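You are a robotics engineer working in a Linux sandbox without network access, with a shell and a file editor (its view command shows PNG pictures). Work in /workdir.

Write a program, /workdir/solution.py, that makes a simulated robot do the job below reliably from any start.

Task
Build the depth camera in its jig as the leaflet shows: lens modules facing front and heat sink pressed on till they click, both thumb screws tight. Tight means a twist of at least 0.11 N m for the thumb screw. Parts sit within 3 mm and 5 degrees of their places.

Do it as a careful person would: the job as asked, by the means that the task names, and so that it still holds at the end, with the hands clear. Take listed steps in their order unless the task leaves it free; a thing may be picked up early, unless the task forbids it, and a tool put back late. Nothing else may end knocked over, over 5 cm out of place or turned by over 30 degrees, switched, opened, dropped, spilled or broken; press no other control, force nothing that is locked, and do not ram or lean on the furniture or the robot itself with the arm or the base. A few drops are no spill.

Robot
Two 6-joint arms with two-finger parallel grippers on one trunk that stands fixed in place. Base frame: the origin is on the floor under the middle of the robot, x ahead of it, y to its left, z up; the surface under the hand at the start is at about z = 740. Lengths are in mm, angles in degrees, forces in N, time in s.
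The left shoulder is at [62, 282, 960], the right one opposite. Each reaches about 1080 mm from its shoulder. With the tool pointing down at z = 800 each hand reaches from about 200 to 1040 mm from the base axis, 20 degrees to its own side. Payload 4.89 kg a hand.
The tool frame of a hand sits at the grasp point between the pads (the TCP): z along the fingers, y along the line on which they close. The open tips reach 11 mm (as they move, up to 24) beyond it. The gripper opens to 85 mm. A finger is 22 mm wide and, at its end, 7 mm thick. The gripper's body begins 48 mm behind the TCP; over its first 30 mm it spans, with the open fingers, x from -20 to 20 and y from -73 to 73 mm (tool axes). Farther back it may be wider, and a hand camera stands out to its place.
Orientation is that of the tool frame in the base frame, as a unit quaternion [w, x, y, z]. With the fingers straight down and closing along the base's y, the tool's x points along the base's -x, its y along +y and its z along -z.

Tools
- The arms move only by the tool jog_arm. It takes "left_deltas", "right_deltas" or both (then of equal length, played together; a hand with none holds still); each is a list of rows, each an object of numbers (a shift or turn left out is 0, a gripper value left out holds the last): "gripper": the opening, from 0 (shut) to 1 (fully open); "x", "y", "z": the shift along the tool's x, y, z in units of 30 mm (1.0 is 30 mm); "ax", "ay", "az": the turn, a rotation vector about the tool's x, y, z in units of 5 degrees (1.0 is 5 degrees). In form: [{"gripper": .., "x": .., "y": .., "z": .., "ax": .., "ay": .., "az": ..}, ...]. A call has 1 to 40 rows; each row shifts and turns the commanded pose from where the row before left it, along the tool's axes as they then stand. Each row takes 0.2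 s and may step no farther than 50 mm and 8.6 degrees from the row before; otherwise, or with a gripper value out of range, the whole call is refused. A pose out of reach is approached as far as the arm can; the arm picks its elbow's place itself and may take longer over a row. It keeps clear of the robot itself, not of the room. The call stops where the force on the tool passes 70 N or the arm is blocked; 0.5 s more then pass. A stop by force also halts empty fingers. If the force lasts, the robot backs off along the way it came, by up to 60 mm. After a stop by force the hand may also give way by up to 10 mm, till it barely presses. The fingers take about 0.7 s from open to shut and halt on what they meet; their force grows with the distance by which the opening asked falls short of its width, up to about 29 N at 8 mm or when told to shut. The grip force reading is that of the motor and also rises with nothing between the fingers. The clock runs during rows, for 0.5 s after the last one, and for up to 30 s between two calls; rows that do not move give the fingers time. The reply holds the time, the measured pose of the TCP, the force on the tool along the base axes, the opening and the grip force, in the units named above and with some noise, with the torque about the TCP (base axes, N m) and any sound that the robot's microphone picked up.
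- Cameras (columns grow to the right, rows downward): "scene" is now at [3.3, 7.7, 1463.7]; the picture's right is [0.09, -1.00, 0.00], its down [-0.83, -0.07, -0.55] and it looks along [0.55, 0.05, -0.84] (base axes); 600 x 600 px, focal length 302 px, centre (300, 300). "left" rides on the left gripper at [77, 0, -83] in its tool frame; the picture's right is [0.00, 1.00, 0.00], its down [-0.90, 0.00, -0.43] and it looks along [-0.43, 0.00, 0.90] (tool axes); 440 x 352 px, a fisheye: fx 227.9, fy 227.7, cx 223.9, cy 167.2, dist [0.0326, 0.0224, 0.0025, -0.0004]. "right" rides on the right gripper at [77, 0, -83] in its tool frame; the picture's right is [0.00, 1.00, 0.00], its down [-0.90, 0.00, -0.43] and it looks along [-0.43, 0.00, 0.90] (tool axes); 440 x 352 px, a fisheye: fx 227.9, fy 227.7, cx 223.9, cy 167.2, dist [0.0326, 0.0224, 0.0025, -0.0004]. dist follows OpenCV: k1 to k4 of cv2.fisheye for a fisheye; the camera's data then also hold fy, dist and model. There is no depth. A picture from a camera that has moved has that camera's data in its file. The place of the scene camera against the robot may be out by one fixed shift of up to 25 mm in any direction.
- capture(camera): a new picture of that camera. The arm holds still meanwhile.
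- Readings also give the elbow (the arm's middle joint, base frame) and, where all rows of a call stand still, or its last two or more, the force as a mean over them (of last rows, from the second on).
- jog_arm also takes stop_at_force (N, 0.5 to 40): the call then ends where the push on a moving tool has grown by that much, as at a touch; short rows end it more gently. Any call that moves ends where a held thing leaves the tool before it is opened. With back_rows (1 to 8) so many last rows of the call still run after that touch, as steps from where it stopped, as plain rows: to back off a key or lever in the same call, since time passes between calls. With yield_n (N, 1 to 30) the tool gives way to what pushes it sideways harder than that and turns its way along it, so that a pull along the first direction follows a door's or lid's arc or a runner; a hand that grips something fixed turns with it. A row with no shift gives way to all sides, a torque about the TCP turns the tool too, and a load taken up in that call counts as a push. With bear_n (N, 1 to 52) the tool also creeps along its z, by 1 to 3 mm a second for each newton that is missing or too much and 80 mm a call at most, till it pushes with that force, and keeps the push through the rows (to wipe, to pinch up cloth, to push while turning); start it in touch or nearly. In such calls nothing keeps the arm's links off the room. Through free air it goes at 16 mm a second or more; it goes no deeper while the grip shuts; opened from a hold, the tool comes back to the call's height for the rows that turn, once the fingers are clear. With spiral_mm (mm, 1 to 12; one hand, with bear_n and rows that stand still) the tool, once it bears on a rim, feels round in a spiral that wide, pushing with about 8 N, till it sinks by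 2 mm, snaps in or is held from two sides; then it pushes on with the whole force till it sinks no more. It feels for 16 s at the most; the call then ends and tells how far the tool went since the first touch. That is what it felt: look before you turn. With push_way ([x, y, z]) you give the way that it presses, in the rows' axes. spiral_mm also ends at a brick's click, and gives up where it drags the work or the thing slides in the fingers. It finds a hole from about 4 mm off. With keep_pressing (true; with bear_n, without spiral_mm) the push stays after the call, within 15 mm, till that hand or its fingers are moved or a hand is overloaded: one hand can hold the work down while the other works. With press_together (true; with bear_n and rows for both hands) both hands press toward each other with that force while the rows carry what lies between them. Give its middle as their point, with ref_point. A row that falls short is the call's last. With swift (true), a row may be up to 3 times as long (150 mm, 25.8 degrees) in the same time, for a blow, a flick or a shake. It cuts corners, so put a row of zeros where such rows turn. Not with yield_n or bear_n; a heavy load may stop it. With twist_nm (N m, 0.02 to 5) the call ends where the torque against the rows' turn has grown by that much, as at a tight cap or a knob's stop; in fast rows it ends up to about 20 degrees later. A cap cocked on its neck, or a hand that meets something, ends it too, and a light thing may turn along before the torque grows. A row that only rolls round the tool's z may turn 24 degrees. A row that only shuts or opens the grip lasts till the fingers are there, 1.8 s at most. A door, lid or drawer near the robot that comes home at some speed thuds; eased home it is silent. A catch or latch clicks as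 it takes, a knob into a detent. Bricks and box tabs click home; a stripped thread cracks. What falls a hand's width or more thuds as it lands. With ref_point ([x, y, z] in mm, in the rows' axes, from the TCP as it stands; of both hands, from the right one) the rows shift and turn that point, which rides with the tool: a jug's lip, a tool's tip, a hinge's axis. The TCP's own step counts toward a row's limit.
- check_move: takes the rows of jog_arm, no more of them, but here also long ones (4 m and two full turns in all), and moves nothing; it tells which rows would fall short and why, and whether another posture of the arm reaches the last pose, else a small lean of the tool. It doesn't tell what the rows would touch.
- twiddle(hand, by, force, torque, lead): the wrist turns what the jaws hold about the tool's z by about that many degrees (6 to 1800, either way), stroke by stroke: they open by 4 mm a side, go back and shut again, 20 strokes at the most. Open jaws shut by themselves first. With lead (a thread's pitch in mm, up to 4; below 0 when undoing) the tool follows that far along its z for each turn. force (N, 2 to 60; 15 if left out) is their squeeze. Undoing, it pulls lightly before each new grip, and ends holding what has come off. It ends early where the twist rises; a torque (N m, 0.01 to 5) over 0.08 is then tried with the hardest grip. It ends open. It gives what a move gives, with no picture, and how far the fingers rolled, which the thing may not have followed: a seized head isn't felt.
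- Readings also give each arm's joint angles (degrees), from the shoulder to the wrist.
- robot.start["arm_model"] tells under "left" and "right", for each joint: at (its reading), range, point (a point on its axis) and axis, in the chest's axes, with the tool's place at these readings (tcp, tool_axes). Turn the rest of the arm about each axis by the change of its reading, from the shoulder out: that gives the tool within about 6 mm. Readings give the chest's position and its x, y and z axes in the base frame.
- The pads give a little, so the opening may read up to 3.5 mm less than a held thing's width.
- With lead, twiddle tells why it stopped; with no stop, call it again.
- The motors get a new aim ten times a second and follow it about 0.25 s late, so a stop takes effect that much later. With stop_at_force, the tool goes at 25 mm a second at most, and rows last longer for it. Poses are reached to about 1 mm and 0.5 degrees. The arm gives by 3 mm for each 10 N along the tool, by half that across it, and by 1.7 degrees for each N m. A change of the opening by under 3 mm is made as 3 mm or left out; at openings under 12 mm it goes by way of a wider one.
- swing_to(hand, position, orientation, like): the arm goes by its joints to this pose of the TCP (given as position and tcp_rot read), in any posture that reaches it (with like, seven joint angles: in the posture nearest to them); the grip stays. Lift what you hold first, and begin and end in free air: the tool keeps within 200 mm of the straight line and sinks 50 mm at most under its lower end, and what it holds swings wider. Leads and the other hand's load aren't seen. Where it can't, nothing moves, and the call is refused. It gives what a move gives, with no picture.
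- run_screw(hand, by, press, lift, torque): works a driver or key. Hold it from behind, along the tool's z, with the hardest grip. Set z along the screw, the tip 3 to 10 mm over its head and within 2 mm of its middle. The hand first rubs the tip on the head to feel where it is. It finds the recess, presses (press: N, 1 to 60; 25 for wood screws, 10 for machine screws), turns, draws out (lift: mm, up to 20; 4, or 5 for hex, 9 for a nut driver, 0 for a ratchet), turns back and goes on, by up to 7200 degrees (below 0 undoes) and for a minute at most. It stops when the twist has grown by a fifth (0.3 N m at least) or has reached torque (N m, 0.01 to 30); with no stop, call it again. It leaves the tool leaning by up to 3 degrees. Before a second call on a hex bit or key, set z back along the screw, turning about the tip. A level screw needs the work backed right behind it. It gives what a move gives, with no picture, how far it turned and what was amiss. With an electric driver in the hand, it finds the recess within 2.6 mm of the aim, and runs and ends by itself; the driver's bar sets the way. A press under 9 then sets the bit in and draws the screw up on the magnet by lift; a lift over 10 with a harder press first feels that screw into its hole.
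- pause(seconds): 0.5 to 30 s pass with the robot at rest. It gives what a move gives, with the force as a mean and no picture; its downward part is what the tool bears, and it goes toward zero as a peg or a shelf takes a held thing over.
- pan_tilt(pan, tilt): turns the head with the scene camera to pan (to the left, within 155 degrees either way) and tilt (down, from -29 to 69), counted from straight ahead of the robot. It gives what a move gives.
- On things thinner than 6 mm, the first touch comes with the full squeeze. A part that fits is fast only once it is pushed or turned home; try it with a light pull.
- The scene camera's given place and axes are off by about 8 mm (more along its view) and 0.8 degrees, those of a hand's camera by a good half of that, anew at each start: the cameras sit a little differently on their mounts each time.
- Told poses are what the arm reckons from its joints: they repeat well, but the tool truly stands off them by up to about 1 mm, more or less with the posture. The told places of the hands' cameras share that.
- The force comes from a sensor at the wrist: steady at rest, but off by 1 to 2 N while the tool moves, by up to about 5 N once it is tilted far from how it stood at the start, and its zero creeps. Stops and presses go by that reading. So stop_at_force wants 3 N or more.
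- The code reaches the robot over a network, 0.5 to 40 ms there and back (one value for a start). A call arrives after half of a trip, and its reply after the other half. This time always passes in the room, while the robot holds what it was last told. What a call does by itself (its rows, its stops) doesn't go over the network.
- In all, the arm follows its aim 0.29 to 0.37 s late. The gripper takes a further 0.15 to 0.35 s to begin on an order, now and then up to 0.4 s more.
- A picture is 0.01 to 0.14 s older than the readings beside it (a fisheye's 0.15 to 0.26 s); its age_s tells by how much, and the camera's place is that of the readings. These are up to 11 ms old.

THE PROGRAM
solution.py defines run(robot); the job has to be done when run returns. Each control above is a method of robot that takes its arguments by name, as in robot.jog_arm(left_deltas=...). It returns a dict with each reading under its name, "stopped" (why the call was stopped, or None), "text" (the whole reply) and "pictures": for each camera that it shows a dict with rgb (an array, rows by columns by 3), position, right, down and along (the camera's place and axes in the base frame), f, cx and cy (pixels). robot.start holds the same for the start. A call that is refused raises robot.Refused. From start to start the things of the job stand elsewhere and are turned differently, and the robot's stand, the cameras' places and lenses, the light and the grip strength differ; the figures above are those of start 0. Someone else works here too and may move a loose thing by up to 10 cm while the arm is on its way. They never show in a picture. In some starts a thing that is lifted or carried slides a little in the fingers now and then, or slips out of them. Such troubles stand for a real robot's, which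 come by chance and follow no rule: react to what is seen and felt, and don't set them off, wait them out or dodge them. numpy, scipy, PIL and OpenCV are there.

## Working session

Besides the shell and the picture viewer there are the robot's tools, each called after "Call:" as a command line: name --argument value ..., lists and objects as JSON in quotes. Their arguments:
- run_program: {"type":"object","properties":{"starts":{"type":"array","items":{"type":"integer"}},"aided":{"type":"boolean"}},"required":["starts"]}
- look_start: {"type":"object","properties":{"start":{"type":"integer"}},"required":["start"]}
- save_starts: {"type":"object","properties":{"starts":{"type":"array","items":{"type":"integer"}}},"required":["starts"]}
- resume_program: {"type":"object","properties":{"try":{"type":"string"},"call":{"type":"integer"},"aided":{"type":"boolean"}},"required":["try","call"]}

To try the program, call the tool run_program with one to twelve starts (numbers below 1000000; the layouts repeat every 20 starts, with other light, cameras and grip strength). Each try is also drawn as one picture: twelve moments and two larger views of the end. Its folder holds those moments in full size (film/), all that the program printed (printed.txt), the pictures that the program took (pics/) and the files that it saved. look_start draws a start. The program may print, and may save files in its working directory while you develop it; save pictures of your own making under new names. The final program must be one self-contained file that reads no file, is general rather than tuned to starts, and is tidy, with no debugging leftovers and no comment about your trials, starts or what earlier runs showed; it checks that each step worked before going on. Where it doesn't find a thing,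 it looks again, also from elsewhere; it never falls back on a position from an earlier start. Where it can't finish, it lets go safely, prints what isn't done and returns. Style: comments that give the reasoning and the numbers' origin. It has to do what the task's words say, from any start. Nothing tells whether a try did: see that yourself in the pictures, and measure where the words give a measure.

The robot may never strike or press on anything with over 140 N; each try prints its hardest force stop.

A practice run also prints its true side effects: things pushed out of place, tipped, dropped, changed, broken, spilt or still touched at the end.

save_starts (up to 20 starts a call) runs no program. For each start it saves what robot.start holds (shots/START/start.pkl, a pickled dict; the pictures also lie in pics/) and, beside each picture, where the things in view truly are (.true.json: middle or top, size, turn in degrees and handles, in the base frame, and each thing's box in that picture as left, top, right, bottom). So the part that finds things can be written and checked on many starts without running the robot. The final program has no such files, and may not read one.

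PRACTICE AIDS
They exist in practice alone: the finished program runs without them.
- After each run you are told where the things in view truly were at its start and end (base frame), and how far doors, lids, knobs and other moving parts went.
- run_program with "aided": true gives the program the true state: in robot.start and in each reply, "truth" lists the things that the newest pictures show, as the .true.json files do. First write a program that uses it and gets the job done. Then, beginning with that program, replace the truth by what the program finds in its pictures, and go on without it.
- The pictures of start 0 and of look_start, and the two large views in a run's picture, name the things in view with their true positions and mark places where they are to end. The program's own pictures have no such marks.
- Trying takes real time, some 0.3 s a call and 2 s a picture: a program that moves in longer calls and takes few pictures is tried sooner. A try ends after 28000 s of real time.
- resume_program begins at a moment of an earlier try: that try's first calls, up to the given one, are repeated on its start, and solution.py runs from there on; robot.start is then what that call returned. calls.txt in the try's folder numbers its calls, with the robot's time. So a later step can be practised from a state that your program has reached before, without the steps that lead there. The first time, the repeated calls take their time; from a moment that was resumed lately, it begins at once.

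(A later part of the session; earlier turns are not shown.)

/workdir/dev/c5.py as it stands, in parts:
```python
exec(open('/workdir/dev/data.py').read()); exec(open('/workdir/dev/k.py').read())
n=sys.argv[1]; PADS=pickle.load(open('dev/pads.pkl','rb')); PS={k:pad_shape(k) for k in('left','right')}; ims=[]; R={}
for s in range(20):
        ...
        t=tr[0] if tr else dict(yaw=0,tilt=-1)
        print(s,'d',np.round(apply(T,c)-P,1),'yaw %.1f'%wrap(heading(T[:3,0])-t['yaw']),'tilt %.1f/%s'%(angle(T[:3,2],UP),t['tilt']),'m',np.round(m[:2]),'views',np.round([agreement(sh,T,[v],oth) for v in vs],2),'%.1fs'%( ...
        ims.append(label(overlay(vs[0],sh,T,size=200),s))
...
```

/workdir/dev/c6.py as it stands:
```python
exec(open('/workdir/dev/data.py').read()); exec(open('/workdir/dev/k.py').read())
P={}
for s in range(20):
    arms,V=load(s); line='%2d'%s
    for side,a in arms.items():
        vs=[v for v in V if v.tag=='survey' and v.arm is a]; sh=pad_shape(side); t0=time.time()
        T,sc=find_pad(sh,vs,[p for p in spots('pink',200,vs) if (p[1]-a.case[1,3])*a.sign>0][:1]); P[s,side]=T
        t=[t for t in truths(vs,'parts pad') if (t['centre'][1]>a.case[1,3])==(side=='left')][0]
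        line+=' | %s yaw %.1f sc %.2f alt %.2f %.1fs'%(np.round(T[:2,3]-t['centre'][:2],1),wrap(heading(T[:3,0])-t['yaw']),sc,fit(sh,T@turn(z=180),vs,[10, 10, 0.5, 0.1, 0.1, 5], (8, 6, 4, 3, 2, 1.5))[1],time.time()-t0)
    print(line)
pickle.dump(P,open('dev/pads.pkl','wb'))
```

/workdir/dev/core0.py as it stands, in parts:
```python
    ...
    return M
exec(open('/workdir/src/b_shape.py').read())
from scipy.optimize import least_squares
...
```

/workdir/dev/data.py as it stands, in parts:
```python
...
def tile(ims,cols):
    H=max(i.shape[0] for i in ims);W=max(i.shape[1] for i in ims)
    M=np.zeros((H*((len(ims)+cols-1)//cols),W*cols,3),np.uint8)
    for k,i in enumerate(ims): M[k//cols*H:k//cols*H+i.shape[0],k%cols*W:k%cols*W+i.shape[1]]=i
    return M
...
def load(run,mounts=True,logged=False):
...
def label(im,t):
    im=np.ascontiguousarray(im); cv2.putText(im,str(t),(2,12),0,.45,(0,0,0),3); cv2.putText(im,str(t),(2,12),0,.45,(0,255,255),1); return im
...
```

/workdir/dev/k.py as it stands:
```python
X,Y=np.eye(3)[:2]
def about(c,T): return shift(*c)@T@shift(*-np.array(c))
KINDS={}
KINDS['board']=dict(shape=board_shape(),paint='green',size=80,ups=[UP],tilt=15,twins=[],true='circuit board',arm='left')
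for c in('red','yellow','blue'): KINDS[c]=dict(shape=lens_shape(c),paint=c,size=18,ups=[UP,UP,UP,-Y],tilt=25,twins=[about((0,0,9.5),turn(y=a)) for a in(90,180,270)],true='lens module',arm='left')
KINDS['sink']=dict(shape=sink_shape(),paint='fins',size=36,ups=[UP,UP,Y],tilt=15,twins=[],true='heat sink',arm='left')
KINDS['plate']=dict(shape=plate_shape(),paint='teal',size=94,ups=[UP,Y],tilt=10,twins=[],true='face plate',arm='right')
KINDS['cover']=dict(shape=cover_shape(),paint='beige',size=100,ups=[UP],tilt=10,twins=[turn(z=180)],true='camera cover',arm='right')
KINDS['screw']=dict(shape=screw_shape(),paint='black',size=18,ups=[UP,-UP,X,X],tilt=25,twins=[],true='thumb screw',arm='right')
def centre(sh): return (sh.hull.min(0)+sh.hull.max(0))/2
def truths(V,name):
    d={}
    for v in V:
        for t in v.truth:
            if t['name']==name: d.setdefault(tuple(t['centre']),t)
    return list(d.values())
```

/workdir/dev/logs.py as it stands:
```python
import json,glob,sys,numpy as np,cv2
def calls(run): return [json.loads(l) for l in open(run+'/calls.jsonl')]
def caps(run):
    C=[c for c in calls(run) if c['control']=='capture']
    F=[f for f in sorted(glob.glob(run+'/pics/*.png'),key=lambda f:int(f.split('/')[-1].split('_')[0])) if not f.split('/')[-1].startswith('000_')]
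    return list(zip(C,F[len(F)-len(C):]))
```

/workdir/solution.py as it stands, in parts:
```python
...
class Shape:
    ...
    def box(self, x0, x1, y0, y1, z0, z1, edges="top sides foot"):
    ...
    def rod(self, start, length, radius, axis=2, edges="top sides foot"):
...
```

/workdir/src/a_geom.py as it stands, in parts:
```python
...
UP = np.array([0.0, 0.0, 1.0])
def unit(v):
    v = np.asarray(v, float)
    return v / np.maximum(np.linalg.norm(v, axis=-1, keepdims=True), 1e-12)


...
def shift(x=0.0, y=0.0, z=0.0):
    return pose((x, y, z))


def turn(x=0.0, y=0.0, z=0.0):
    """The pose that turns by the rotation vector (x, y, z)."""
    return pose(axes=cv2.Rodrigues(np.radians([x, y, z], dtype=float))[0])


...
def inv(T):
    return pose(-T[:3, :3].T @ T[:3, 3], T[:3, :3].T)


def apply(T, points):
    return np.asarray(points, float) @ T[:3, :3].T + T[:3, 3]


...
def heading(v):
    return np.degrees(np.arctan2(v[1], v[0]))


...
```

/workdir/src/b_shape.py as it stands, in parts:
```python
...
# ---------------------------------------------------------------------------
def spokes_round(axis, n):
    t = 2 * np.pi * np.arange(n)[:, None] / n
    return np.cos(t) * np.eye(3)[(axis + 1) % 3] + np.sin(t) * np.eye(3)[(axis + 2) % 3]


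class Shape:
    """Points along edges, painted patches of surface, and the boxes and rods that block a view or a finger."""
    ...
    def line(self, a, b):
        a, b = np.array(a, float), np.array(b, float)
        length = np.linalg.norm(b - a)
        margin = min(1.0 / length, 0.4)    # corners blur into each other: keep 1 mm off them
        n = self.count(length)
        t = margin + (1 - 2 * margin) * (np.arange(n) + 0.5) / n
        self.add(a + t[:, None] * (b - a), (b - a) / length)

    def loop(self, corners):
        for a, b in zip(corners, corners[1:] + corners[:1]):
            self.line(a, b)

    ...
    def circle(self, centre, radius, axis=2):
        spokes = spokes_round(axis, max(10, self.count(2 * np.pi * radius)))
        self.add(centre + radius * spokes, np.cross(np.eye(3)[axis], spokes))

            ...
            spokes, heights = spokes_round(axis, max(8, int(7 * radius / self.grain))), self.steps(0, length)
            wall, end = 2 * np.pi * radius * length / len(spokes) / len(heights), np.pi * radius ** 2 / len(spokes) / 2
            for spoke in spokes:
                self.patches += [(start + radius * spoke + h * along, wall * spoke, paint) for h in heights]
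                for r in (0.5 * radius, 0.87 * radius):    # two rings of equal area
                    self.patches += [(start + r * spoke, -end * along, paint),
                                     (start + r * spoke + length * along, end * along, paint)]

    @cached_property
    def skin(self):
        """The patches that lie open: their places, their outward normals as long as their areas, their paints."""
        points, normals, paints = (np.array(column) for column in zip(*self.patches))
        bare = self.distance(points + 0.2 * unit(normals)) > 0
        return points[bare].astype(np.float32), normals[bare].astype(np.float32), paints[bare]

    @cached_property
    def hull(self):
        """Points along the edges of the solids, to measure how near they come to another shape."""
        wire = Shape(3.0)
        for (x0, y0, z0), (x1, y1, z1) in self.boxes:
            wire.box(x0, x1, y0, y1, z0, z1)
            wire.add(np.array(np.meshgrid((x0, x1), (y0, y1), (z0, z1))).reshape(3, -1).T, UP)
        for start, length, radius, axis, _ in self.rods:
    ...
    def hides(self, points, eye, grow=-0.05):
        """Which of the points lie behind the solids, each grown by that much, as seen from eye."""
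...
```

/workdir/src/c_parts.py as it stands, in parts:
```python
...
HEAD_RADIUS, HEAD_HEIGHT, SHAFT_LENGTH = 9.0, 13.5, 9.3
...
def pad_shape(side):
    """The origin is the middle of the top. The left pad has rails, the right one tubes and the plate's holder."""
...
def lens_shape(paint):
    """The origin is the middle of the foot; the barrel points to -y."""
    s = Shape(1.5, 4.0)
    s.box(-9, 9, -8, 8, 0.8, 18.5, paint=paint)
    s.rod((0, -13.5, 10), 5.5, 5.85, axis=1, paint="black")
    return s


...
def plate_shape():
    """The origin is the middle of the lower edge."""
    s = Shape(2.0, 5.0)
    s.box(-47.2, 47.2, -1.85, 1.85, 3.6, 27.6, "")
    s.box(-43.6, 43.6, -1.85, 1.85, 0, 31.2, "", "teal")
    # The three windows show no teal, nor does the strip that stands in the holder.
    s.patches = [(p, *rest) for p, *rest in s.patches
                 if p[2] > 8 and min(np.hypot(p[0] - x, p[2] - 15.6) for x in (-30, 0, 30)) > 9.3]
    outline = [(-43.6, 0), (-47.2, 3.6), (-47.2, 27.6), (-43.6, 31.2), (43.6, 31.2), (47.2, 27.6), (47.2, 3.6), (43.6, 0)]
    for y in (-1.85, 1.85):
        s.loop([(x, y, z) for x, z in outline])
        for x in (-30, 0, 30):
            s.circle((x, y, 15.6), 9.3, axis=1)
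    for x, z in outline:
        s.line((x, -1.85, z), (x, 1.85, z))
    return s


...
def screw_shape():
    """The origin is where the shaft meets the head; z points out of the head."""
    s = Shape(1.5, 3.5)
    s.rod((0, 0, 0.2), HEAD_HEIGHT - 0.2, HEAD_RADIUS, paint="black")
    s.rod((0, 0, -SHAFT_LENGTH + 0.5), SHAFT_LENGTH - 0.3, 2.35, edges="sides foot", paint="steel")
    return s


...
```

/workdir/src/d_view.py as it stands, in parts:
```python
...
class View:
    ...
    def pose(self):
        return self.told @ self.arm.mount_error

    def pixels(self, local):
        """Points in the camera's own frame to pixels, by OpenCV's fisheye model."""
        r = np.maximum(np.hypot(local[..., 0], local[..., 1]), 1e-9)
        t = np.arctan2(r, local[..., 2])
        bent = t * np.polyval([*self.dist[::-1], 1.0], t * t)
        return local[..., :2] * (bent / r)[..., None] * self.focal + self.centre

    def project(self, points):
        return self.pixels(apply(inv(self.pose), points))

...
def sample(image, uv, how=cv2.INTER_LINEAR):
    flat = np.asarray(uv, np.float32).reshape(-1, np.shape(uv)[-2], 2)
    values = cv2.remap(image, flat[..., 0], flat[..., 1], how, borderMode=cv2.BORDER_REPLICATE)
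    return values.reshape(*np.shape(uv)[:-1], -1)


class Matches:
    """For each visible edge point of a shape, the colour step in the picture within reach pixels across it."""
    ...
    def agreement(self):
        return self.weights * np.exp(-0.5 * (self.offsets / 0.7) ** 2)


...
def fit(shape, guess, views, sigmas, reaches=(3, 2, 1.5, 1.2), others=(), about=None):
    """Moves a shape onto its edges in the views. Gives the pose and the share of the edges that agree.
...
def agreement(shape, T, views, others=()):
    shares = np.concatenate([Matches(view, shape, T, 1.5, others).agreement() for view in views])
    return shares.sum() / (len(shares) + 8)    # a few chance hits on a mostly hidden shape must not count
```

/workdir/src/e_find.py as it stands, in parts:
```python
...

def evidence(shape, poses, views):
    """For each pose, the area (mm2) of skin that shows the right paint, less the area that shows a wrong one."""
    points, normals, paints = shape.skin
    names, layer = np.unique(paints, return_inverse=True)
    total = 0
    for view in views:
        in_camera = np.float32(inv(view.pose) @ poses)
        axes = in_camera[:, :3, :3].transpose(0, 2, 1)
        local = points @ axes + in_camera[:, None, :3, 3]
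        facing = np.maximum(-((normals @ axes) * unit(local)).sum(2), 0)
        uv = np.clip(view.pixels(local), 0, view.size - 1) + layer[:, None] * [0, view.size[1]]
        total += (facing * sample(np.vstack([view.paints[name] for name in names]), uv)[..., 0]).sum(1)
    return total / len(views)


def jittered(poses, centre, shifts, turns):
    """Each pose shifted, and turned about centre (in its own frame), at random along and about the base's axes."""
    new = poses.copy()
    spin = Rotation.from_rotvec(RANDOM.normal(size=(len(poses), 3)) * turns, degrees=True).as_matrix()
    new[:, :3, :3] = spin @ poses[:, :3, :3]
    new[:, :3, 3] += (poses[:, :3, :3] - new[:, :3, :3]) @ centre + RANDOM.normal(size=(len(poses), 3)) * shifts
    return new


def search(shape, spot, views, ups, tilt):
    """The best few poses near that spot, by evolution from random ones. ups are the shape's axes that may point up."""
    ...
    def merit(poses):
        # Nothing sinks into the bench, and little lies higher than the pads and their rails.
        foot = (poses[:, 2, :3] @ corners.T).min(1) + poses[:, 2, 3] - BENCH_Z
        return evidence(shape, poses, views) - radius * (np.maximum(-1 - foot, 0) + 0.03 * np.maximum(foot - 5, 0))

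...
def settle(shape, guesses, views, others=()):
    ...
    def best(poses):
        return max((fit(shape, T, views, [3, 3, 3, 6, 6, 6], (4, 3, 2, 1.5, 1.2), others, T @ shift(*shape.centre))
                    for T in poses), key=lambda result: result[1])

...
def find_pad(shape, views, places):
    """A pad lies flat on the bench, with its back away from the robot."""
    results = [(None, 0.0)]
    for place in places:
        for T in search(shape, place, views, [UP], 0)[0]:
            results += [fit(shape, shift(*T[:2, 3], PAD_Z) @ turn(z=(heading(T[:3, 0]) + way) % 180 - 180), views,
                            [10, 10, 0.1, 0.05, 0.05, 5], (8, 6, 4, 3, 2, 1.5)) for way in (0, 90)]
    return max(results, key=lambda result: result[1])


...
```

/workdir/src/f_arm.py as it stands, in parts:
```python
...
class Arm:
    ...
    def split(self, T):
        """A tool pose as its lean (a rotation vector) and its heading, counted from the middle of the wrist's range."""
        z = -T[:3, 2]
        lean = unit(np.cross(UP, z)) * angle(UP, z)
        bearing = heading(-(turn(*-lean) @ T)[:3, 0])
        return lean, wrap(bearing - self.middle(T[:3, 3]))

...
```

```bash
cd /workdir && python3 - <<'E'
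p='src/b_shape.py'; s=open(p).read()
s=s.replace('''    @cached_property
    def hull(self):''','''    @cached_property
    def skin_in_sight(self):
        """For each of SIGHT_LINES, which patches of the skin are not hidden by the shape itself."""
        return np.array([~self.hides(self.skin[0], self.centre + 200 * line) for line in SIGHT_LINES])

    @cached_property
    def hull(self):''')
s=s.replace('''def spokes_round''','''SIGHT_LINES = unit(np.random.default_rng(0).normal(size=(400, 3)))    # about 10 degrees apart


def spokes_round''',1)
open(p,'w').write(s)
p='src/e_find.py'; s=open(p).read()
a=s.index('def evidence'); b=s.index('def jittered')
s=s[:a]+'''def evidence(shape, poses, views):
    """For each pose: the skin's area (mm2) that shows the right paint less that with a wrong one, and all in sight."""
    points, normals, paints = shape.skin
    names, layer = np.unique(paints, return_inverse=True)
    net = whole = 0
    for view in views:
        in_camera = np.float32(inv(view.pose) @ poses)
        axes = in_camera[:, :3, :3].transpose(0, 2, 1)
        local = points @ axes + in_camera[:, None, :3, 3]
        to_eye = -(axes @ in_camera[:, :3, 3:])[..., 0] - shape.centre
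        area = np.maximum(-((normals @ axes) * unit(local)).sum(2), 0) * shape.skin_in_sight[(to_eye @ SIGHT_LINES.T).argmax(1)]
        uv = np.clip(view.pixels(local), 0, view.size - 1) + layer[:, None] * [0, view.size[1]]
        values = sample(np.vstack([view.paints[name] for name in names]), uv)[..., 0]
        net, whole = net + (area * values).sum(1), whole + (area * (values != 0)).sum(1)
    return net / len(views), whole / len(views)


def paint_share(shape, T, views):
    """From 1, if all of the skin that is in sight shows its paint, to -1."""
    net, whole = evidence(shape, T[None], views)
    return net[0] / (whole[0] + 20)


'''+s[b:]
s=s.replace("return evidence(shape, poses, views) - radius","return evidence(shape, poses, views)[0] - radius")
s=s.replace("[10, 10, 0.1, 0.05, 0.05, 5]","[10, 10, 0.5, 0.1, 0.1, 5]")
s=s.replace('''                    for T in poses), key=lambda result: result[1])''','''                    for T in poses), key=lambda result: result[1] + 0.5 * paint_share(shape, result[0], views))''')
open(p,'w').write(s)
p='dev/c5.py'; s=open(p).read()
s=s.replace("'views',","'paint',np.round([paint_share(sh,T,[v]) for v in vs],2),'views',")
open(p,'w').write(s)
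p='dev/k.py'; s=open(p).read()
s=s.replace("ups=[UP,-UP,X,X],tilt=25,twins=[]","ups=[UP,-UP,X,X],tilt=25,twins=[about((0,0,6.85),turn(x=180))]")
open(p,'w').write(s)
E
python3 dev/c6.py >/dev/null; (python3 dev/c5.py red > /tmp/o1.txt & python3 dev/c5.py screw > /tmp/o2.txt; wait; cat /tmp/o1.txt; grep -E '^(0|9|5|7|4) ' /tmp/o2.txt)
```

```text
0 d [0.4 0.5 1.8] yaw 179.7 tilt 179.6/0 m [419. 419.] paint [0.83 0.86 0.82] views [0.81 0.84 0.81] 1.0s
1 d [-0.5 -0.4  1.9] yaw -179.9 tilt 178.8/0 m [432. 431.] paint [0.88 0.92 0.85] views [0.63 0.76 0.8 ] 1.0s
2 d [-0.1  0.1  1.9] yaw -0.1 tilt 0.8/0 m [411. 410.] paint [0.86 0.86 0.81] views [0.68 0.79 0.74] 1.0s
3 d [0.6 0.1 1.6] yaw 179.7 tilt 179.9/0 m [421. 421.] paint [0.87 0.86 0.91] views [0.87 0.84 0.88] 0.9s
4 d [0.9 0.1 2.9] yaw 0.4 tilt 0.6/0 m [416. 414.] paint [0.86 0.89 0.86] views [0.78 0.79 0.73] 1.0s
5 d [ 0.7 -1.1  0.1] yaw -84.7 tilt 1.0/90 m [428. 427.] paint [0.84 0.9  0.9 ] views [0.65 0.66 0.58] 1.0s
6 d [-0.5  0.3  1.6] yaw 0.6 tilt 0.6/0 m [411. 411.] paint [0.86 0.89 0.83] views [0.69 0.78 0.76] 1.0s
7 d [ 0.3 -0.3  1.6] yaw 1.1 tilt 2.4/0 m [402. 401.] paint [0.82 0.91 0.91] views [0.66 0.81 0.84] 1.0s
8 d [-0.3  0.3  1.1] yaw 0.5 tilt 19.2/19 m [400. 399.] paint [0.78 0.8  0.82] views [0.78 0.76 0.84] 1.1s
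9 d [0.6 0.2 2.1] yaw -179.9 tilt 178.9/0 m [412. 411.] paint [0.82 0.89 0.82] views [0.79 0.84 0.59] 1.1s
10 d [-0.5 -0.7  1.6] yaw 0.3 tilt 1.2/0 m [397. 397.] paint [0.75 0.9  0.79] views [0.74 0.67 0.68] 1.1s
11 d [0.5 0.5 1.7] yaw -0.0 tilt 0.9/0 m [426. 426.] paint [0.87 0.9  0.9 ] views [0.76 0.83 0.78] 1.2s
12 d [-0.4  1.6  0.9] yaw 179.9 tilt 142.3/38 m [429. 428.] paint [0.91 0.82 0.94] views [0.85 0.73 0.77] 1.2s
13 d [-0.8  0.2  2.5] yaw 179.8 tilt 179.3/0 m [433. 433.] paint [0.76 0.75 0.88] views [0.8  0.7  0.82] 1.2s
14 d [-1.2  0.6  2. ] yaw 0.6 tilt 1.0/0 m [413. 413.] paint [0.82 0.92 0.89] views [0.68 0.82 0.75] 1.0s
15 d [1.  0.1 2.4] yaw 0.1 tilt 1.0/0 m [400. 399.] paint [0.83 0.9  0.9 ] views [0.74 0.78 0.9 ] 1.0s
16 d [ 0.8 -1.   0.9] yaw 0.4 tilt 20.8/21 m [427. 426.] paint [0.8  0.93 0.88] views [0.67 0.72 0.69] 1.0s
17 d [-0.2  0.6  1.7] yaw -0.4 tilt 1.2/0 m [400. 400.] paint [0.91 0.88 0.78] views [0.85 0.61 0.77] 1.0s
18 d [ 0.8 -0.9  1.8] yaw 0.6 tilt 0.2/0 m [405. 405.] paint [0.86 0.92 0.79] views [0.74 0.77 0.81] 1.0s
19 d [0.9 0.1 1.8] yaw 0.5 tilt 0.9/0 m [414. 414.] paint [0.85 0.87 0.84] views [0.74 0.69 0.74] 1.0s
0 d [ 0.7 -0.6 -1.5] yaw -177.6 tilt 88.7/90 m [210. 209.] paint [0.58 0.67 0.63] views [0.66 0.7  0.61] 1.0s
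0 d [ 4.5  4.7 -8.6] yaw 17.3 tilt 3.8/0 m [-101. -101.] paint [ 0.79 -0.93 -0.94] views [0.72 0.   0.01] 0.9s
4 d [ 0.2 -0.7 -1.1] yaw 152.9 tilt 3.4/0 m [265. 265.] paint [0.79 0.91 0.79] views [0.64 0.75 0.63] 0.8s
4 d [-0.5  0.  -0.9] yaw -42.5 tilt 162.5/161 m [300. 299.] paint [0.84 0.85 0.83] views [0.72 0.65 0.66] 0.9s
5 d [ 0.7 -0.7  1.5] yaw -57.5 tilt 177.8/180 m [243. 241.] paint [0.58 0.83 0.6 ] views [0.71 0.8  0.69] 0.8s
5 d [ 0.9 -0.6 -0.3] yaw -45.8 tilt 4.7/0 m [258. 258.] paint [0.78 0.89 0.74] views [0.66 0.7  0.65] 0.8s
7 d [ 0.2 -1.2 -2.4] yaw 95.9 tilt 6.2/0 m [259. 259.] paint [0.8  0.9  0.73] views [0.61 0.79 0.5 ] 0.9s
7 d [ 0.8  0.3 -2.2] yaw -26.3 tilt 6.1/0 m [262. 261.] paint [0.76 0.91 0.82] views [0.62 0.67 0.58] 0.9s
9 d [-0.   0.1 -0.5] yaw -160.7 tilt 88.7/90 m [234. 234.] paint [0.69 0.71 0.67] views [0.72 0.64 0.64] 1.0s
9 d [-0.1 -0.3 -0.3] yaw -122.4 tilt 2.8/0 m [253. 253.] paint [0.69 0.88 0.77] views [0.66 0.73 0.64] 1.0s
```

```bash
cd /workdir && cat > dev/m6.py <<'E'
exec(open('/workdir/dev/data.py').read()); exec(open('/workdir/dev/k.py').read())
D=[]
for s in range(20):
    arms,V=load(s)
    for tag in sorted({v.tag for v in V if v.tag.startswith('close:lens')}):
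        vs=[v for v in V if v.tag==tag]; P=np.array(eval(tag.split(':')[2]))
        tr=[t for t in truths(vs,'lens module') if np.linalg.norm(P-t['centre'])<3]
        if not tr or tr[0]['tilt']>2: continue
        n=max(('red','yellow','blue'),key=lambda n:sample(vs[1].paints[n],vs[1].project(P[None]+[0,0,5])[None])[0,0,0])
        sh=KINDS[n]['shape']; T=shift(P[0],P[1],tr[0]['foot_top_z'][0])@turn(z=tr[0]['yaw'])@shift(y=2.75)
        T,sc=fit(sh,T,vs,[2,2,2,.1,.1,3]); 
        if min(agreement(sh,T,[v]) for v in vs)>.5:
            for v in vs: v.__dict__.pop('paints',None)
            D.append((s,n,T,vs,tr[0]['foot_top_z'][0]+arms['left'].case[2,3]-750))
print(len(D),'z off',np.mean([d[2][2,3]-d[4] for d in D]),np.std([d[2][2,3]-d[4] for d in D]))
ims=[]; g=np.arange(-16,16,.1)
for name,o,a,b in (('side',(9,0,9.5),(0,1,0),(0,0,-1)),('side',(-9,0,9.5),(0,-1,0),(0,0,-1)),('back',(0,8,9.5),(-1,0,0),(0,0,-1)),('front',(0,-8,9.5),(1,0,0),(0,0,-1)),('top',(0,0,18.5),(1,0,0),(0,-1,0))):
    a=np.array(a);b=np.array(b); nrm=-np.cross(a,b); G=np.array(o)+g[None,:,None]*a+g[:,None,None]*b; acc=0;W=0;gr=0
    for s,n,T,vs,_ in D:
        for v in vs:
            f=unit(apply(inv(T),v.pose[:3,3])-o)@nrm
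            if f<(.45 if name!='top' else .85): continue
            im=sample(v.rgb.astype(np.float32),v.project(apply(T,G)),cv2.INTER_CUBIC)/v.arm.white
            e=np.hypot(*[np.linalg.norm(np.gradient(cv2.GaussianBlur(im,(0,0),3),axis=k),axis=2) for k in(0,1)]); gr=gr+e; W+=1
            if n=='red': acc=acc+im
    print(name,W)
    for im in (acc/np.max(acc)*255,cv2.applyColorMap(np.clip(gr/np.percentile(gr,99.5)*255,0,255).astype(np.uint8),cv2.COLORMAP_INFERNO)[...,::-1]):
        im=np.ascontiguousarray(np.zeros((320,320,3))+im).astype(np.uint8)[...,::-1].copy()
        for k in range(-15,16):
            for j in range(-15,16):
                if k%3==0 and j%3==0: im[160+10*k,160+10*j]=(0,255,0)
        ims.append(label(im,name))
cv2.imwrite('v/m.png',tile(ims[::2]+ims[1::2],5))
E
python3 dev/m6.py
```

```text
55 z off 0.7811069948225271 0.3022379587556749
side 10
side 7
back 3
front 19
top 55
```

View /workdir/v/m.png

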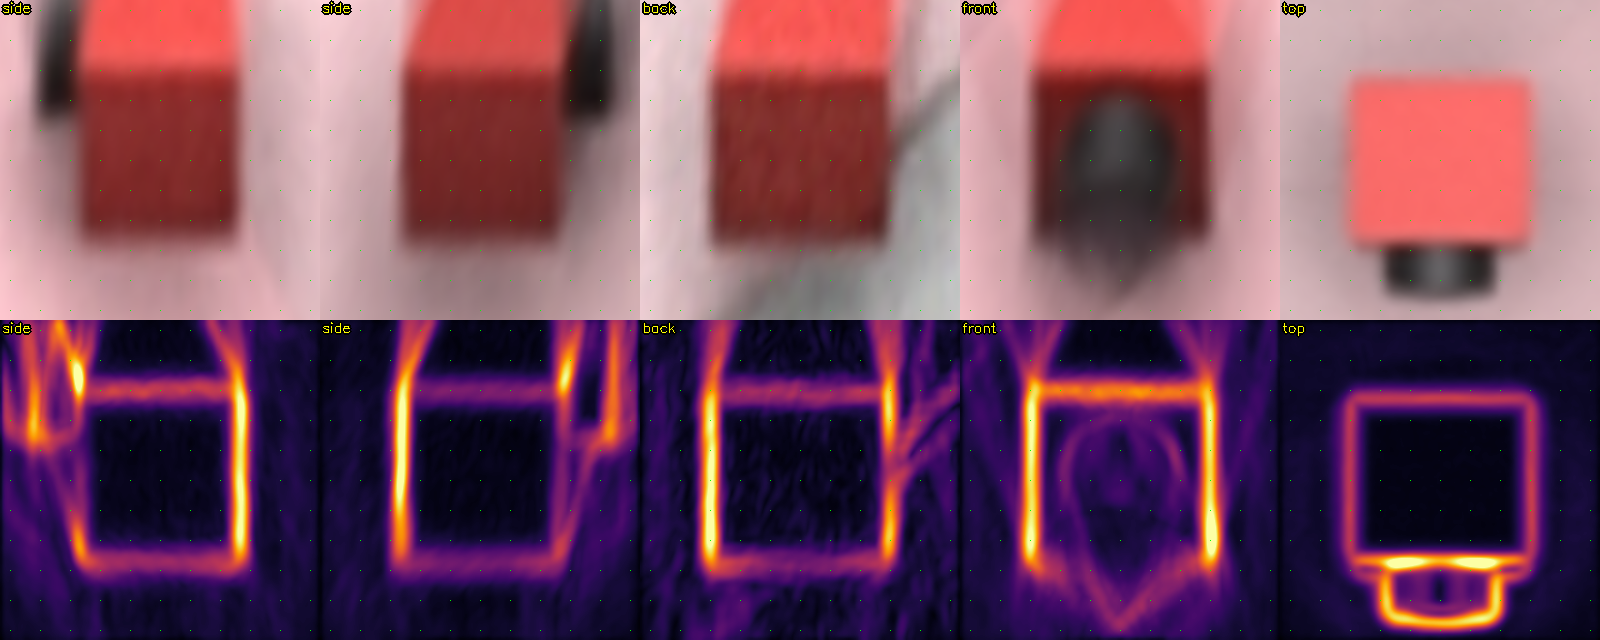

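```bash
cd /workdir && cat > dev/m7.py <<'E'
exec(open('/workdir/dev/data.py').read()); exec(open('/workdir/dev/k.py').read())
PADS=pickle.load(open('dev/pads.pkl','rb')); PS={k:pad_shape(k) for k in('left','right')}
what=sys.argv[1]
def lens(p):
    s=Shape(1.5); s.box(-p['a'],p['a'],-p['b'],p['b'],p['ch'],p['H']); s.box(-p['a']+p['cw'],p['a']-p['cw'],-p['b']+p['cw'],p['b']-p['cw'],0,p['ch'],'foot')
    s.rod((0,-p['b']-p['l'],p['bz']),p['l'],p['r'],axis=1); return s
def screw(p):
    s=Shape(1.5); s.rod((0,0,p['z0']),p['H']-p['z0'],p['R']); s.rod((0,0,-p['L']),p['L']+p['z0'],p['r'],edges='sides foot'); return s
def plate(p):
    s=Shape(2.0); A,H,c,t=p['A'],p['H'],p['c'],p['t']
    s.box(-A,A,-t,t,c,H-c,''); s.box(-A+c,A-c,-t,t,0,H,'')
    o=[(-A+c,0),(-A,c),(-A,H-c),(-A+c,H),(A-c,H),(A,H-c),(A,c),(A-c,0)]
    for k in(-1,1):
        s.loop([(x,k*t,z) for x,z in o])
        for x in(-30,0,30): s.circle((x,k*(t+p['wy']),p['wz']),p['wr'],axis=1)
    for x,z in o: s.line((x,-t,z),(x,t,z))
    return s
F,name,p={'lens':(lens,'lens module',dict(a=9,b=8,ch=1.8,H=19,cw=1.5,l=5.5,bz=10.7,r=5.85)),'screw':(screw,'thumb screw',dict(z0=.2,H=13.5,R=9,L=8.8,r=2.35)),
 'plate':(plate,'face plate',dict(A=47.2,H=31.2,c=3.6,t=1.85,wy=0,wz=15.6,wr=9.3))}[what]
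R=pickle.load(open('/tmp/R_%s.pkl'%{'lens':'red'}.get(what,what),'rb')); D=[]
for (s,tag),T in R.items():
    arms,V=load(s); vs=[v for v in V if v.tag==tag or v.tag==tag.replace('close','low')]; P=np.array(eval(tag.split(':')[2]))
    tr=[t for t in truths(vs,name) if np.linalg.norm(P-t['centre'])<3]
    if not tr or (what=='screw' and s==0): continue
    t=tr[0]; flat=t['tilt']<2 or t['tilt']==180; a=vs[0].arm; dz=a.case[2,3]-750; zs=1; oth=[(PS[a.side],PADS[s,a.side])]
    if what=='lens':
        if T[2,2]<0: T=T@about((0,0,9.65),turn(y=180))
        T=T@shift(z=-.8)
        if s==5: T=T@about((0,0,10.5),turn(y=float(sys.argv[2])))
        if flat: T=shift(T[0,3],T[1,3],t['foot_top_z'][0]+dz)@turn(z=heading(T[:3,0])); zs=.2
    if what=='plate': T=shift(P[0],P[1],745+dz)@turn(z=t['yaw']); zs=.2
    if what=='screw' and t['tilt']<2:
        T=shift(T[0,3],T[1,3],(761 if t['centre'][2]>762 else 754.3)+dz); zs=.2 if t['centre'][2]>762 else 1
    D.append([s,T,vs,[2,2,zs,.1,.1,3] if flat else [2,2,2,4,4,4],oth])
def total(sh,refit,one=False):
    out=[]
    for d in D:
        T=fit(sh,d[1],d[2],d[3],(3,2,1.5,1.2) if refit else (1.5,),d[4])[0]
        if refit: d[1]=T
        a=np.concatenate([Matches(v,sh,T,1.5,d[4]).agreement() for v in d[2]]); out.append(a.mean())
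    return np.round(out,2) if one else np.mean(out)
print(total(F(p),1,1))
for step in(.4,.2):
    for k in p:
        sc=[total(F({**p,k:p[k]+d}),0) for d in(-step,0,step)]
        den=sc[0]-2*sc[1]+sc[2]; d=np.clip(.5*(sc[0]-sc[2])/den,-1.5,1.5)*step if den<0 else step*np.sign(sc[2]-sc[0])
        p[k]=round(float(p[k]+d),2)
        if k=='wy': p[k]=max(p[k],0)
    print(p,total(F(p),1))
print(total(F(p),1,1))
E
(python3 dev/m7.py lens 90 > /tmp/o1.txt; python3 dev/m7.py lens -90 >> /tmp/o1.txt) & (python3 dev/m7.py screw > /tmp/o2.txt; python3 dev/m7.py plate >> /tmp/o2.txt); wait; cat /tmp/o1.txt /tmp/o2.txt
```

```text
[0.86 0.77 0.79 0.92 0.82 0.63 0.78 0.79 0.78 0.78 0.75 0.84 0.79 0.84
 0.8  0.85 0.72 0.8  0.83 0.78]
{'a': 8.97, 'b': 7.96, 'ch': 1.89, 'H': 19.04, 'cw': 1.1, 'l': 4.95, 'bz': 10.78, 'r': 5.73} 0.817140992338345
{'a': 8.97, 'b': 8.03, 'ch': 2.11, 'H': 19.06, 'cw': 0.8, 'l': 5.04, 'bz': 10.81, 'r': 5.68} 0.8225933511567358
[0.9  0.81 0.83 0.93 0.84 0.63 0.84 0.82 0.81 0.83 0.78 0.87 0.79 0.86
 0.81 0.86 0.74 0.82 0.86 0.83]
[0.86 0.77 0.79 0.92 0.82 0.55 0.78 0.79 0.78 0.78 0.75 0.84 0.79 0.84
 0.8  0.85 0.72 0.8  0.83 0.78]
{'a': 8.97, 'b': 7.96, 'ch': 1.88, 'H': 19.04, 'cw': 1.1, 'l': 4.94, 'bz': 10.75, 'r': 5.74} 0.8119829130040275
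{'a': 8.98, 'b': 8.03, 'ch': 2.15, 'H': 19.08, 'cw': 0.8, 'l': 5.03, 'bz': 10.86, 'r': 5.69} 0.8176457322538099
[0.9  0.81 0.83 0.93 0.84 0.54 0.85 0.82 0.81 0.83 0.78 0.87 0.78 0.86
 0.81 0.86 0.74 0.82 0.86 0.83]
[0.66 0.72 0.71 0.69 0.68 0.65 0.71 0.69 0.7  0.7  0.68 0.68 0.67 0.62
 0.7  0.69 0.73 0.7  0.65 0.64 0.7  0.66 0.68 0.69 0.64 0.66 0.69 0.64
 0.7  0.67 0.62 0.61 0.71 0.7  0.7  0.7  0.68 0.71]
{'z0': 0.6, 'H': 12.9, 'R': 8.95, 'L': 8.2, 'r': 2.31} 0.7270333212774278
{'z0': 0.9, 'H': 12.71, 'R': 9.0, 'L': 8.4, 'r': 2.27} 0.7361857738023946
[0.74 0.66 0.8  0.8  0.77 0.75 0.75 0.7  0.73 0.75 0.74 0.76 0.74 0.69
 0.76 0.73 0.67 0.76 0.71 0.72 0.7  0.76 0.66 0.76 0.7  0.73 0.78 0.72
 0.76 0.74 0.73 0.73 0.78 0.75 0.77 0.78 0.77 0.7 ]
[0.64 0.66 0.67 0.69 0.72 0.7  0.75 0.76 0.66 0.71 0.65 0.73 0.69 0.68
 0.72 0.72 0.64 0.74 0.69 0.73]
{'A': 47.35, 'H': 31.34, 'c': 3.6, 't': 1.88, 'wy': 0, 'wz': 15.19, 'wr': 9.42} 0.7016231236787009
{'A': 47.36, 'H': 31.2, 'c': 3.61, 't': 1.9, 'wy': 0, 'wz': 14.93, 'wr': 9.62} 0.7074109117131211
[0.65 0.67 0.69 0.71 0.73 0.73 0.77 0.76 0.66 0.72 0.68 0.73 0.69 0.68
 0.74 0.73 0.65 0.75 0.7  0.75]
```

```bash
cd /workdir && python3 - <<'E'
p='src/c_parts.py'; s=open(p).read()
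s=s.replace('''    """The origin is the middle of the foot; the barrel points to -y."""
    s = Shape(1.5, 4.0)
    s.box(-9, 9, -8, 8, 0.8, 18.5, paint=paint)
    s.rod((0, -13.5, 10), 5.5, 5.85, axis=1, paint="black")''','''    """The origin is the middle of the foot; the barrel points to -y. Only its chamfer tells the foot from a flank."""
    s = Shape(1.5, 4.0)
    s.box(-9, 9, -8, 8, 2, 19, paint=paint)
    s.box(-7.9, 7.9, -6.9, 6.9, 0, 2, "foot", paint)
    s.rod((0, -13, 10.8), 5, 5.75, axis=1, paint="black")''')
s=s.replace('''    s.rod((0, 0, 0.2), HEAD_HEIGHT - 0.2, HEAD_RADIUS, paint="black")
    s.rod((0, 0, -SHAFT_LENGTH + 0.5), SHAFT_LENGTH - 0.3, 2.35, edges="sides foot", paint="steel")''','''    # The head's rims and the tip are rounded: their edges show 0.9 mm short of the ends.
    s.rod((0, 0, 0.9), HEAD_HEIGHT - 1.7, HEAD_RADIUS, paint="black")
    s.rod((0, 0, 0.9 - SHAFT_LENGTH), SHAFT_LENGTH, 2.3, edges="sides foot", paint="steel")''')
s=s.replace("s.circle((x, y, 15.6), 9.3, axis=1)","s.circle((x, y, 15.1), 9.5, axis=1)").replace("p[2] - 15.6) for x in (-30, 0, 30)) > 9.3","p[2] - 15.1) for x in (-30, 0, 30)) > 9.5")
open(p,'w').write(s)
E
sed -i 's/about((0,0,9.5),turn(y=a))/about((0,0,10.5),turn(y=a))/' dev/k.py
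cat > dev/c7.py <<'E'
exec(open('/workdir/dev/data.py').read()); exec(open('/workdir/dev/k.py').read())
rows=[]
for s in range(20):
    arms,V=load(s); dz=arms['left'].case[2,3]-750
    for tag in sorted({v.tag for v in V if v.tag.startswith('close:lens')}):
        vs=[v for v in V if v.tag==tag]; P=np.array(eval(tag.split(':')[2]))
        tr=[t for t in truths(vs,'lens module') if np.linalg.norm(P-t['centre'])<3]
        n=max(('red','yellow','blue'),key=lambda n:sample(vs[1].paints[n],vs[1].project(P[None]+[0,0,5])[None])[0,0,0]); k=KINDS[n]; sh=k['shape']
        T=search(sh,P,vs,k['ups'],k['tilt'])[0][0]
        Ts=[T@tw for tw in [np.eye(4)]+k['twins']]; i=np.argmax([T[2,2] for T in Ts]); Ts=Ts[i:]+Ts[:i]
        out=[]
        for T in Ts:
            T,sc=fit(sh,T,vs,[3,3,3,6,6,6],(4,3,2,1.5,1.2),about=T@shift(*sh.centre)); T,sc=fit(sh,T,vs,[3,3,3,6,6,6],(2,1.5,1.2),about=T@shift(*sh.centre))
            out.append((sc,apply(T,sh.hull)[:,2].min()-dz-tr[0]['foot_top_z'][0],paint_share(sh,T,vs)))
        out=np.array(out); rows.append(out)
        if tr[0]['tilt']>2 or out[0,0]-out[1:,0].max()<.03: print(s,n,tr[0]['tilt'],np.round(out.T,2).tolist())
rows=np.array(rows); print(np.median(rows,0).T.round(2), (rows-rows[:,:1]).std(0).T.round(2), rows[:,0,1].std())
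E
python3 dev/c7.py
```

```text
5 red 90 [[0.67, 0.67, 0.56, 0.58], [-1.69, -0.45, 0.27, -1.05], [0.88, 0.88, 0.88, 0.85]]
8 red 19 [[0.85, 0.65, 0.7, 0.7], [0.06, 0.38, 1.61, 0.83], [0.81, 0.76, 0.79, 0.78]]
12 red 38 [[0.79, 0.58, 0.64, 0.7], [4.45, 3.62, 3.47, 4.32], [0.89, 0.87, 0.88, 0.91]]
16 red 21 [[0.76, 0.6, 0.63, 0.62], [0.04, 1.0, 1.56, 1.17], [0.88, 0.86, 0.87, 0.85]]
[[0.82 0.63 0.67 0.63]
 [0.09 1.03 2.04 1.13]
 [0.74 0.7  0.72 0.7 ]] [[0.   0.03 0.02 0.04]
 [0.   0.37 0.46 0.41]
 [0.   0.03 0.01 0.02]] 0.6695234797974456
```

```bash
cd /workdir
grep -E "snap|heard" -m3 runs/006_start19/printed.txt; sed -n 60,100p runs/006_start19/printed.txt | cut -c1-170; python3 - <<'E'
import json
for r in ('006','008'):
  for l in open(f'/workdir/runs/{r}_start19/calls.jsonl'):
    c=json.loads(l)
    if 'snap' in c['text'] or (c['control']=='twiddle' and c['stopped']): print({k:v for k,v in c.items() if k not in('truth','aim','mount')}); break
E
grep -rh -A6 "check_move" runs/00[2-5]*/printed.txt | head -20; grep -h ">>" runs/0{09,10,11}*/printed.txt | sed 's/[0-9.]\+/N/g' | sort | uniq -c | sort -rn | head
```

```text
   >> 107.0 heard: snap
   >> 144.2 heard: snap
   >> 184.8 heard: snap
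board [-0.79, -0.08, 0.13] [0.02, 0.01, -0.25] 0.6592432923376039
above z 796.60 aimz 796.43 dxy [-0.18 -0.1 ] F [ 0.03 -0.02  0.19] gap 21.6 30.0
  h 4.27  z 795.70 aimz 795.23 dxy [0.02 0.2 ] F [0.06 0.12 0.21] gap 21.6 29.9
  h 2.87  z 794.30 aimz 794.03 dxy [-0.18  0.1 ] F [0.04 0.11 1.03] gap 21.6 29.9
  h 2.87  z 794.30 aimz 792.83 dxy [-0.18 -0.  ] F [0.   0.2  2.85] gap 21.6 29.9
  h 2.67  z 794.10 aimz 791.63 dxy [-0.18  0.1 ] F [-0.33  0.85  4.83] gap 21.6 30.1
  h 0.97  z 792.40 aimz 790.43 dxy [-0.08  0.1 ] F [-0.68  0.79  6.78] gap 21.6 29.6
  h 0.87  z 792.30 aimz 789.23 dxy [ 0.12 -0.  ] F [-0.62  0.97  7.73] gap 21.6 29.5
  h 0.77  z 792.20 aimz 788.03 dxy [ 0.02 -0.2 ] F [0.52 1.16 9.45] gap 21.6 30.3
  h 0.67  z 792.10 aimz 786.83 dxy [ 0.12 -0.9 ] F [ 0.19  1.44 11.57] gap 21.6 29.7
  h 0.67  z 792.10 aimz 785.63 dxy [ 0.22 -0.8 ] F [-0.38 -0.08 13.46] gap 21.6 30.2
  h 0.57  z 792.00 aimz 784.43 dxy [ 0.22 -0.8 ] F [-1.1   0.22 15.65] gap 21.6 30.1
  h 0.47  z 791.90 aimz 783.23 dxy [ 0.32 -0.8 ] F [-1.7  0.5 17.8] gap 21.6 29.8
   >> 107.0 heard: snap
  h -0.53  z 790.90 aimz 782.03 dxy [ 0.12 -0.6 ] F [-2.53  1.02 20.37] gap 21.6 29.6
  h -0.63  z 790.80 aimz 780.83 dxy [ 0.12 -0.8 ] F [-2.86  3.25 22.71] gap 21.6 29.5
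eased z 790.90 aimz 785.83 dxy [ 0.12 -0.8 ] F [-0.1  -0.75 12.07] gap 21.6 29.4
   >> None taken
   >> None taken
located [444.34, 178.09, 746.05] [0.48, -0.92, -90.14] 0.9032516397746476
   >> None taken
hover [-0.12, -0.28, 0.0] [-0.0, -0.07, -0.12] 0.8864309376732324
down z 776.70 aimz 776.70 dxy [0. 0.] F [ 0.71  0.22 -0.05] gap 38.4 0.0
gripped z 776.70 aimz 776.70 dxy [0. 0.] F [0.6  0.21 0.16] gap 21.6 30.2
lifted z 846.20 aimz 846.20 dxy [0. 0.] F [0.2  0.31 0.24] gap 21.6 29.6
   >> None taken
inhand [-0.84, 2.79, 30.71] [-0.12, 179.61, -0.65] change [0.34, 0.17, -0.01] [0.34, -0.37, 0.02] 0.7222476561726547
   >> None taken
inhand [-0.66, 2.83, 30.67] [0.73, 179.72, -0.82] change [-0.19, 0.04, 0.04] [0.11, 0.12, 0.54] 0.6618634819672488
board [0.15, 0.62, 0.48] [0.03, -0.0, -1.18] 0.6692674436634852
above z 796.00 aimz 796.00 dxy [0. 0.] F [ 0.49 -0.05  0.21] gap 21.6 29.6
  h 3.48  z 795.10 aimz 794.80 dxy [ 0.1 -0.1] F [0.11 0.1  0.44] gap 21.6 29.7
  h 2.18  z 793.80 aimz 793.60 dxy [ 0.1 -0.1] F [0.45 0.43 0.71] gap 21.6 29.7
  h 1.38  z 793.00 aimz 792.40 dxy [0.3 0. ] F [0.45 0.35 0.79] gap 21.6 29.7
  h 1.18  z 792.80 aimz 791.20 dxy [0.3 0. ] F [0.39 0.48 2.95] gap 21.6 29.7
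  h 1.18  z 792.80 aimz 790.00 dxy [ 0.4 -0.1] F [0.04 0.76 5.37] gap 21.6 30.4
  h 1.08  z 792.70 aimz 788.80 dxy [0.5 0.2] F [-0.15 -0.71  7.35] gap 21.6 29.6
  h 0.98  z 792.60 aimz 787.60 dxy [0.8 0. ] F [-0.61  1.25  9.48] gap 21.6 29.0
  h 0.98  z 792.60 aimz 786.40 dxy [ 0.9 -0.3] F [-1.55  0.16 13.37] gap 21.6 29.9
  h 0.98  z 792.60 aimz 785.20 dxy [ 0.8 -0.2] F [-0.06 -0.22 15.15] gap 21.6 30.1
  h 0.78  z 792.40 aimz 784.00 dxy [ 0.7 -0.5] F [-0.47  2.   17.32] gap 21.6 29.9
{'stopped': None, 'text': "clock: 107.0\nleft_position: [559.7, -38.5, 790.9]\nleft_tcp_rot: [0.001, 0.703, 0.711, -0.008]\nleft_ft_force: [-2.7, 0.8, 20.7]\nleft_mean force: [-2.53, 1.02, 20.37]\nleft_torque: [0.03, 0.12, 0.02]\nleft_finger_gap: 21.6\nleft_finger_force: 29.6\nleft_joint angles: [30.8, 39.2, 0.0, 91.8, 130.8, 89.1, -58.6]\nleft_elbow: [286.8, 276.9, 1290.1]\nright_position: [419.5, -480.2, 1000.2]\nright_tcp_rot: [0.0, 0.0, 1.0, 0.0]\nright_ft_force: [0.2, -0.8, 0.1]\nright_mean force: [0.22, -0.81, -0.44]\nright_torque: [0.1, 0.0, -0.02]\nright_finger_gap: 85.2\nright_finger_force: 0.0\nright_joint angles: [-31.0, -18.3, 0.0, 126.4, 108.1, 90.0, -31.0]\nright_elbow: [-51.0, -345.0, 1363.9]\nleft joints allow a turn about the tool's z of: [110.0, -230.0]\nchest position: [-0.3, -0.0, 960.2]\nchest axes: [[1.0, 0.0, 0.0004], [0.0, 1.0, 0.0], [-0.0004, 0.0, 1.0]]\nhead pan, tilt: [-4.3, 52.4]\nheard: snap", 'clock': 107.0, 'left_position': [559.7, -38.5, 790.9], 'left_tcp_rot': [0.001, 0.703, 0.711, -0.008], 'left_ft_force': [-2.7, 0.8, 20.7], 'left_mean force': [-2.53, 1.02, 20.37], 'left_torque': [0.03, 0.12, 0.02], 'left_finger_gap': 21.6, 'left_finger_force': 29.6, 'left_joint angles': [30.8, 39.2, 0.0, 91.8, 130.8, 89.1, -58.6], 'left_elbow': [286.8, 276.9, 1290.1], 'right_position':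 [419.5, -480.2, 1000.2], 'right_tcp_rot': [0.0, 0.0, 1.0, 0.0], 'right_ft_force': [0.2, -0.8, 0.1], 'right_mean force': [0.22, -0.81, -0.44], 'right_torque': [0.1, 0.0, -0.02], 'right_finger_gap': 85.2, 'right_finger_force': 0.0, 'right_joint angles': [-31.0, -18.3, 0.0, 126.4, 108.1, 90.0, -31.0], 'right_elbow': [-51.0, -345.0, 1363.9], "left joints allow a turn about the tool's z of": [110.0, -230.0], 'chest position': [-0.3, -0.0, 960.2], 'chest axes': [[1.0, 0.0, 0.0004], [0.0, 1.0, 0.0], [-0.0004, 0.0, 1.0]], 'head pan, tilt': [-4.3, 52.4], 'heard': 'snap', 'control': 'jog_arm', 'side': 'left', 'stack': ['play', 'lower', 'run', '<module>', '_run_code', '_run_module_as_main'], 'told_mount': [[0.00082, -0.9024, -0.4309, 76.7], [1.0, 0.001, -0.0002, -0.1], [0.00061, -0.4309, 0.9024, -83.5], [0.0, 0.0, 0.0, 1.0]], 'real': 1.9113645553588867, 'args': {'left_deltas': 3}, 'tag': None}
{'stopped': 'the twist at the wrist rose to the torque asked for', 'text': 'clock: 525.7\nleft_position: [418.4, 479.4, 999.2]\nleft_tcp_rot: [0.002, -0.001, 1.0, -0.001]\nleft_ft_force: [-0.1, 0.6, 0.6]\nleft_mean force: [0.0, 0.37, 0.27]\nleft_torque: [-0.08, 0.0, -0.01]\nleft_finger_gap: 84.8\nleft_finger_force: 0.0\nleft_joint angles: [-31.2, -18.6, 0.0, 126.7, 108.2, 89.8, -31.2]\nleft_elbow: [-52.0, 344.1, 1362.9]\nright_position: [643.0, -110.2, 817.5]\nright_tcp_rot: [0.007, 0.214, 0.977, -0.007]\nright_ft_force: [-1.0, -0.3, -0.9]\nright_mean force: [-1.09, -0.22, -0.8]\nright_torque: [0.04, -0.15, 0.0]\nright_finger_gap: 26.4\nright_finger_force: 0.0\nright_joint angles: [16.7, 35.0, 0.0, 94.5, 129.9, 91.1, 41.4]\nright_elbow: [291.0, -342.9, 1307.9]\nchest position: [0.1, -0.0, 960.2]\nchest axes: [[1.0, 0.0, 0.0], [0.0, 1.0, 0.0], [0.0, 0.0, 1.0]]\nhead pan, tilt: [-4.3, 52.4]\nfingers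 rolled: 596.0\nstrokes: 6\nstopped: the twist at the wrist rose to the torque asked for', 'clock': 525.7, 'left_position': [418.4, 479.4, 999.2], 'left_tcp_rot': [0.002, -0.001, 1.0, -0.001], 'left_ft_force': [-0.1, 0.6, 0.6], 'left_mean force': [0.0, 0.37, 0.27], 'left_torque': [-0.08, 0.0, -0.01], 'left_finger_gap': 84.8, 'left_finger_force': 0.0, 'left_joint angles': [-31.2, -18.6, 0.0, 126.7, 108.2, 89.8, -31.2], 'left_elbow': [-52.0, 344.1, 1362.9], 'right_position': [643.0, -110.2, 817.5], 'right_tcp_rot': [0.007, 0.214, 0.977, -0.007], 'right_ft_force': [-1.0, -0.3, -0.9], 'right_mean force': [-1.09, -0.22, -0.8], 'right_torque': [0.04, -0.15, 0.0], 'right_finger_gap': 26.4, 'right_finger_force': 0.0, 'right_joint angles': [16.7, 35.0, 0.0, 94.5, 129.9, 91.1, 41.4], 'right_elbow': [291.0, -342.9, 1307.9], 'chest position': [0.1, -0.0, 960.2], 'chest axes': [[1.0, 0.0, 0.0], [0.0, 1.0, 0.0], [0.0, 0.0, 1.0]], 'head pan, tilt': [-4.3, 52.4], 'fingers rolled': 596.0, 'strokes': 6, 'control': 'twiddle', 'side': 'right', 'stack': ['run', '<module>', '_run_code', '_run_module_as_main'], 'gap': 26.4, 'real': 52.60625195503235, 'args': {'hand': 'right', 'by': 720, 'force': 15, 'torque': 0.16, 'lead': 0.8}, 'tag': None}
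      2    >> N left hand out of reach, approached as far as the arm can: row N (row N: the arm would meet the robot's body; short by N mm and N degrees)
      1    >> N right hand out of reach, approached as far as the arm can: row N (row N: joint N at its end (N is at the shoulder); short by N mm and N degrees)
```

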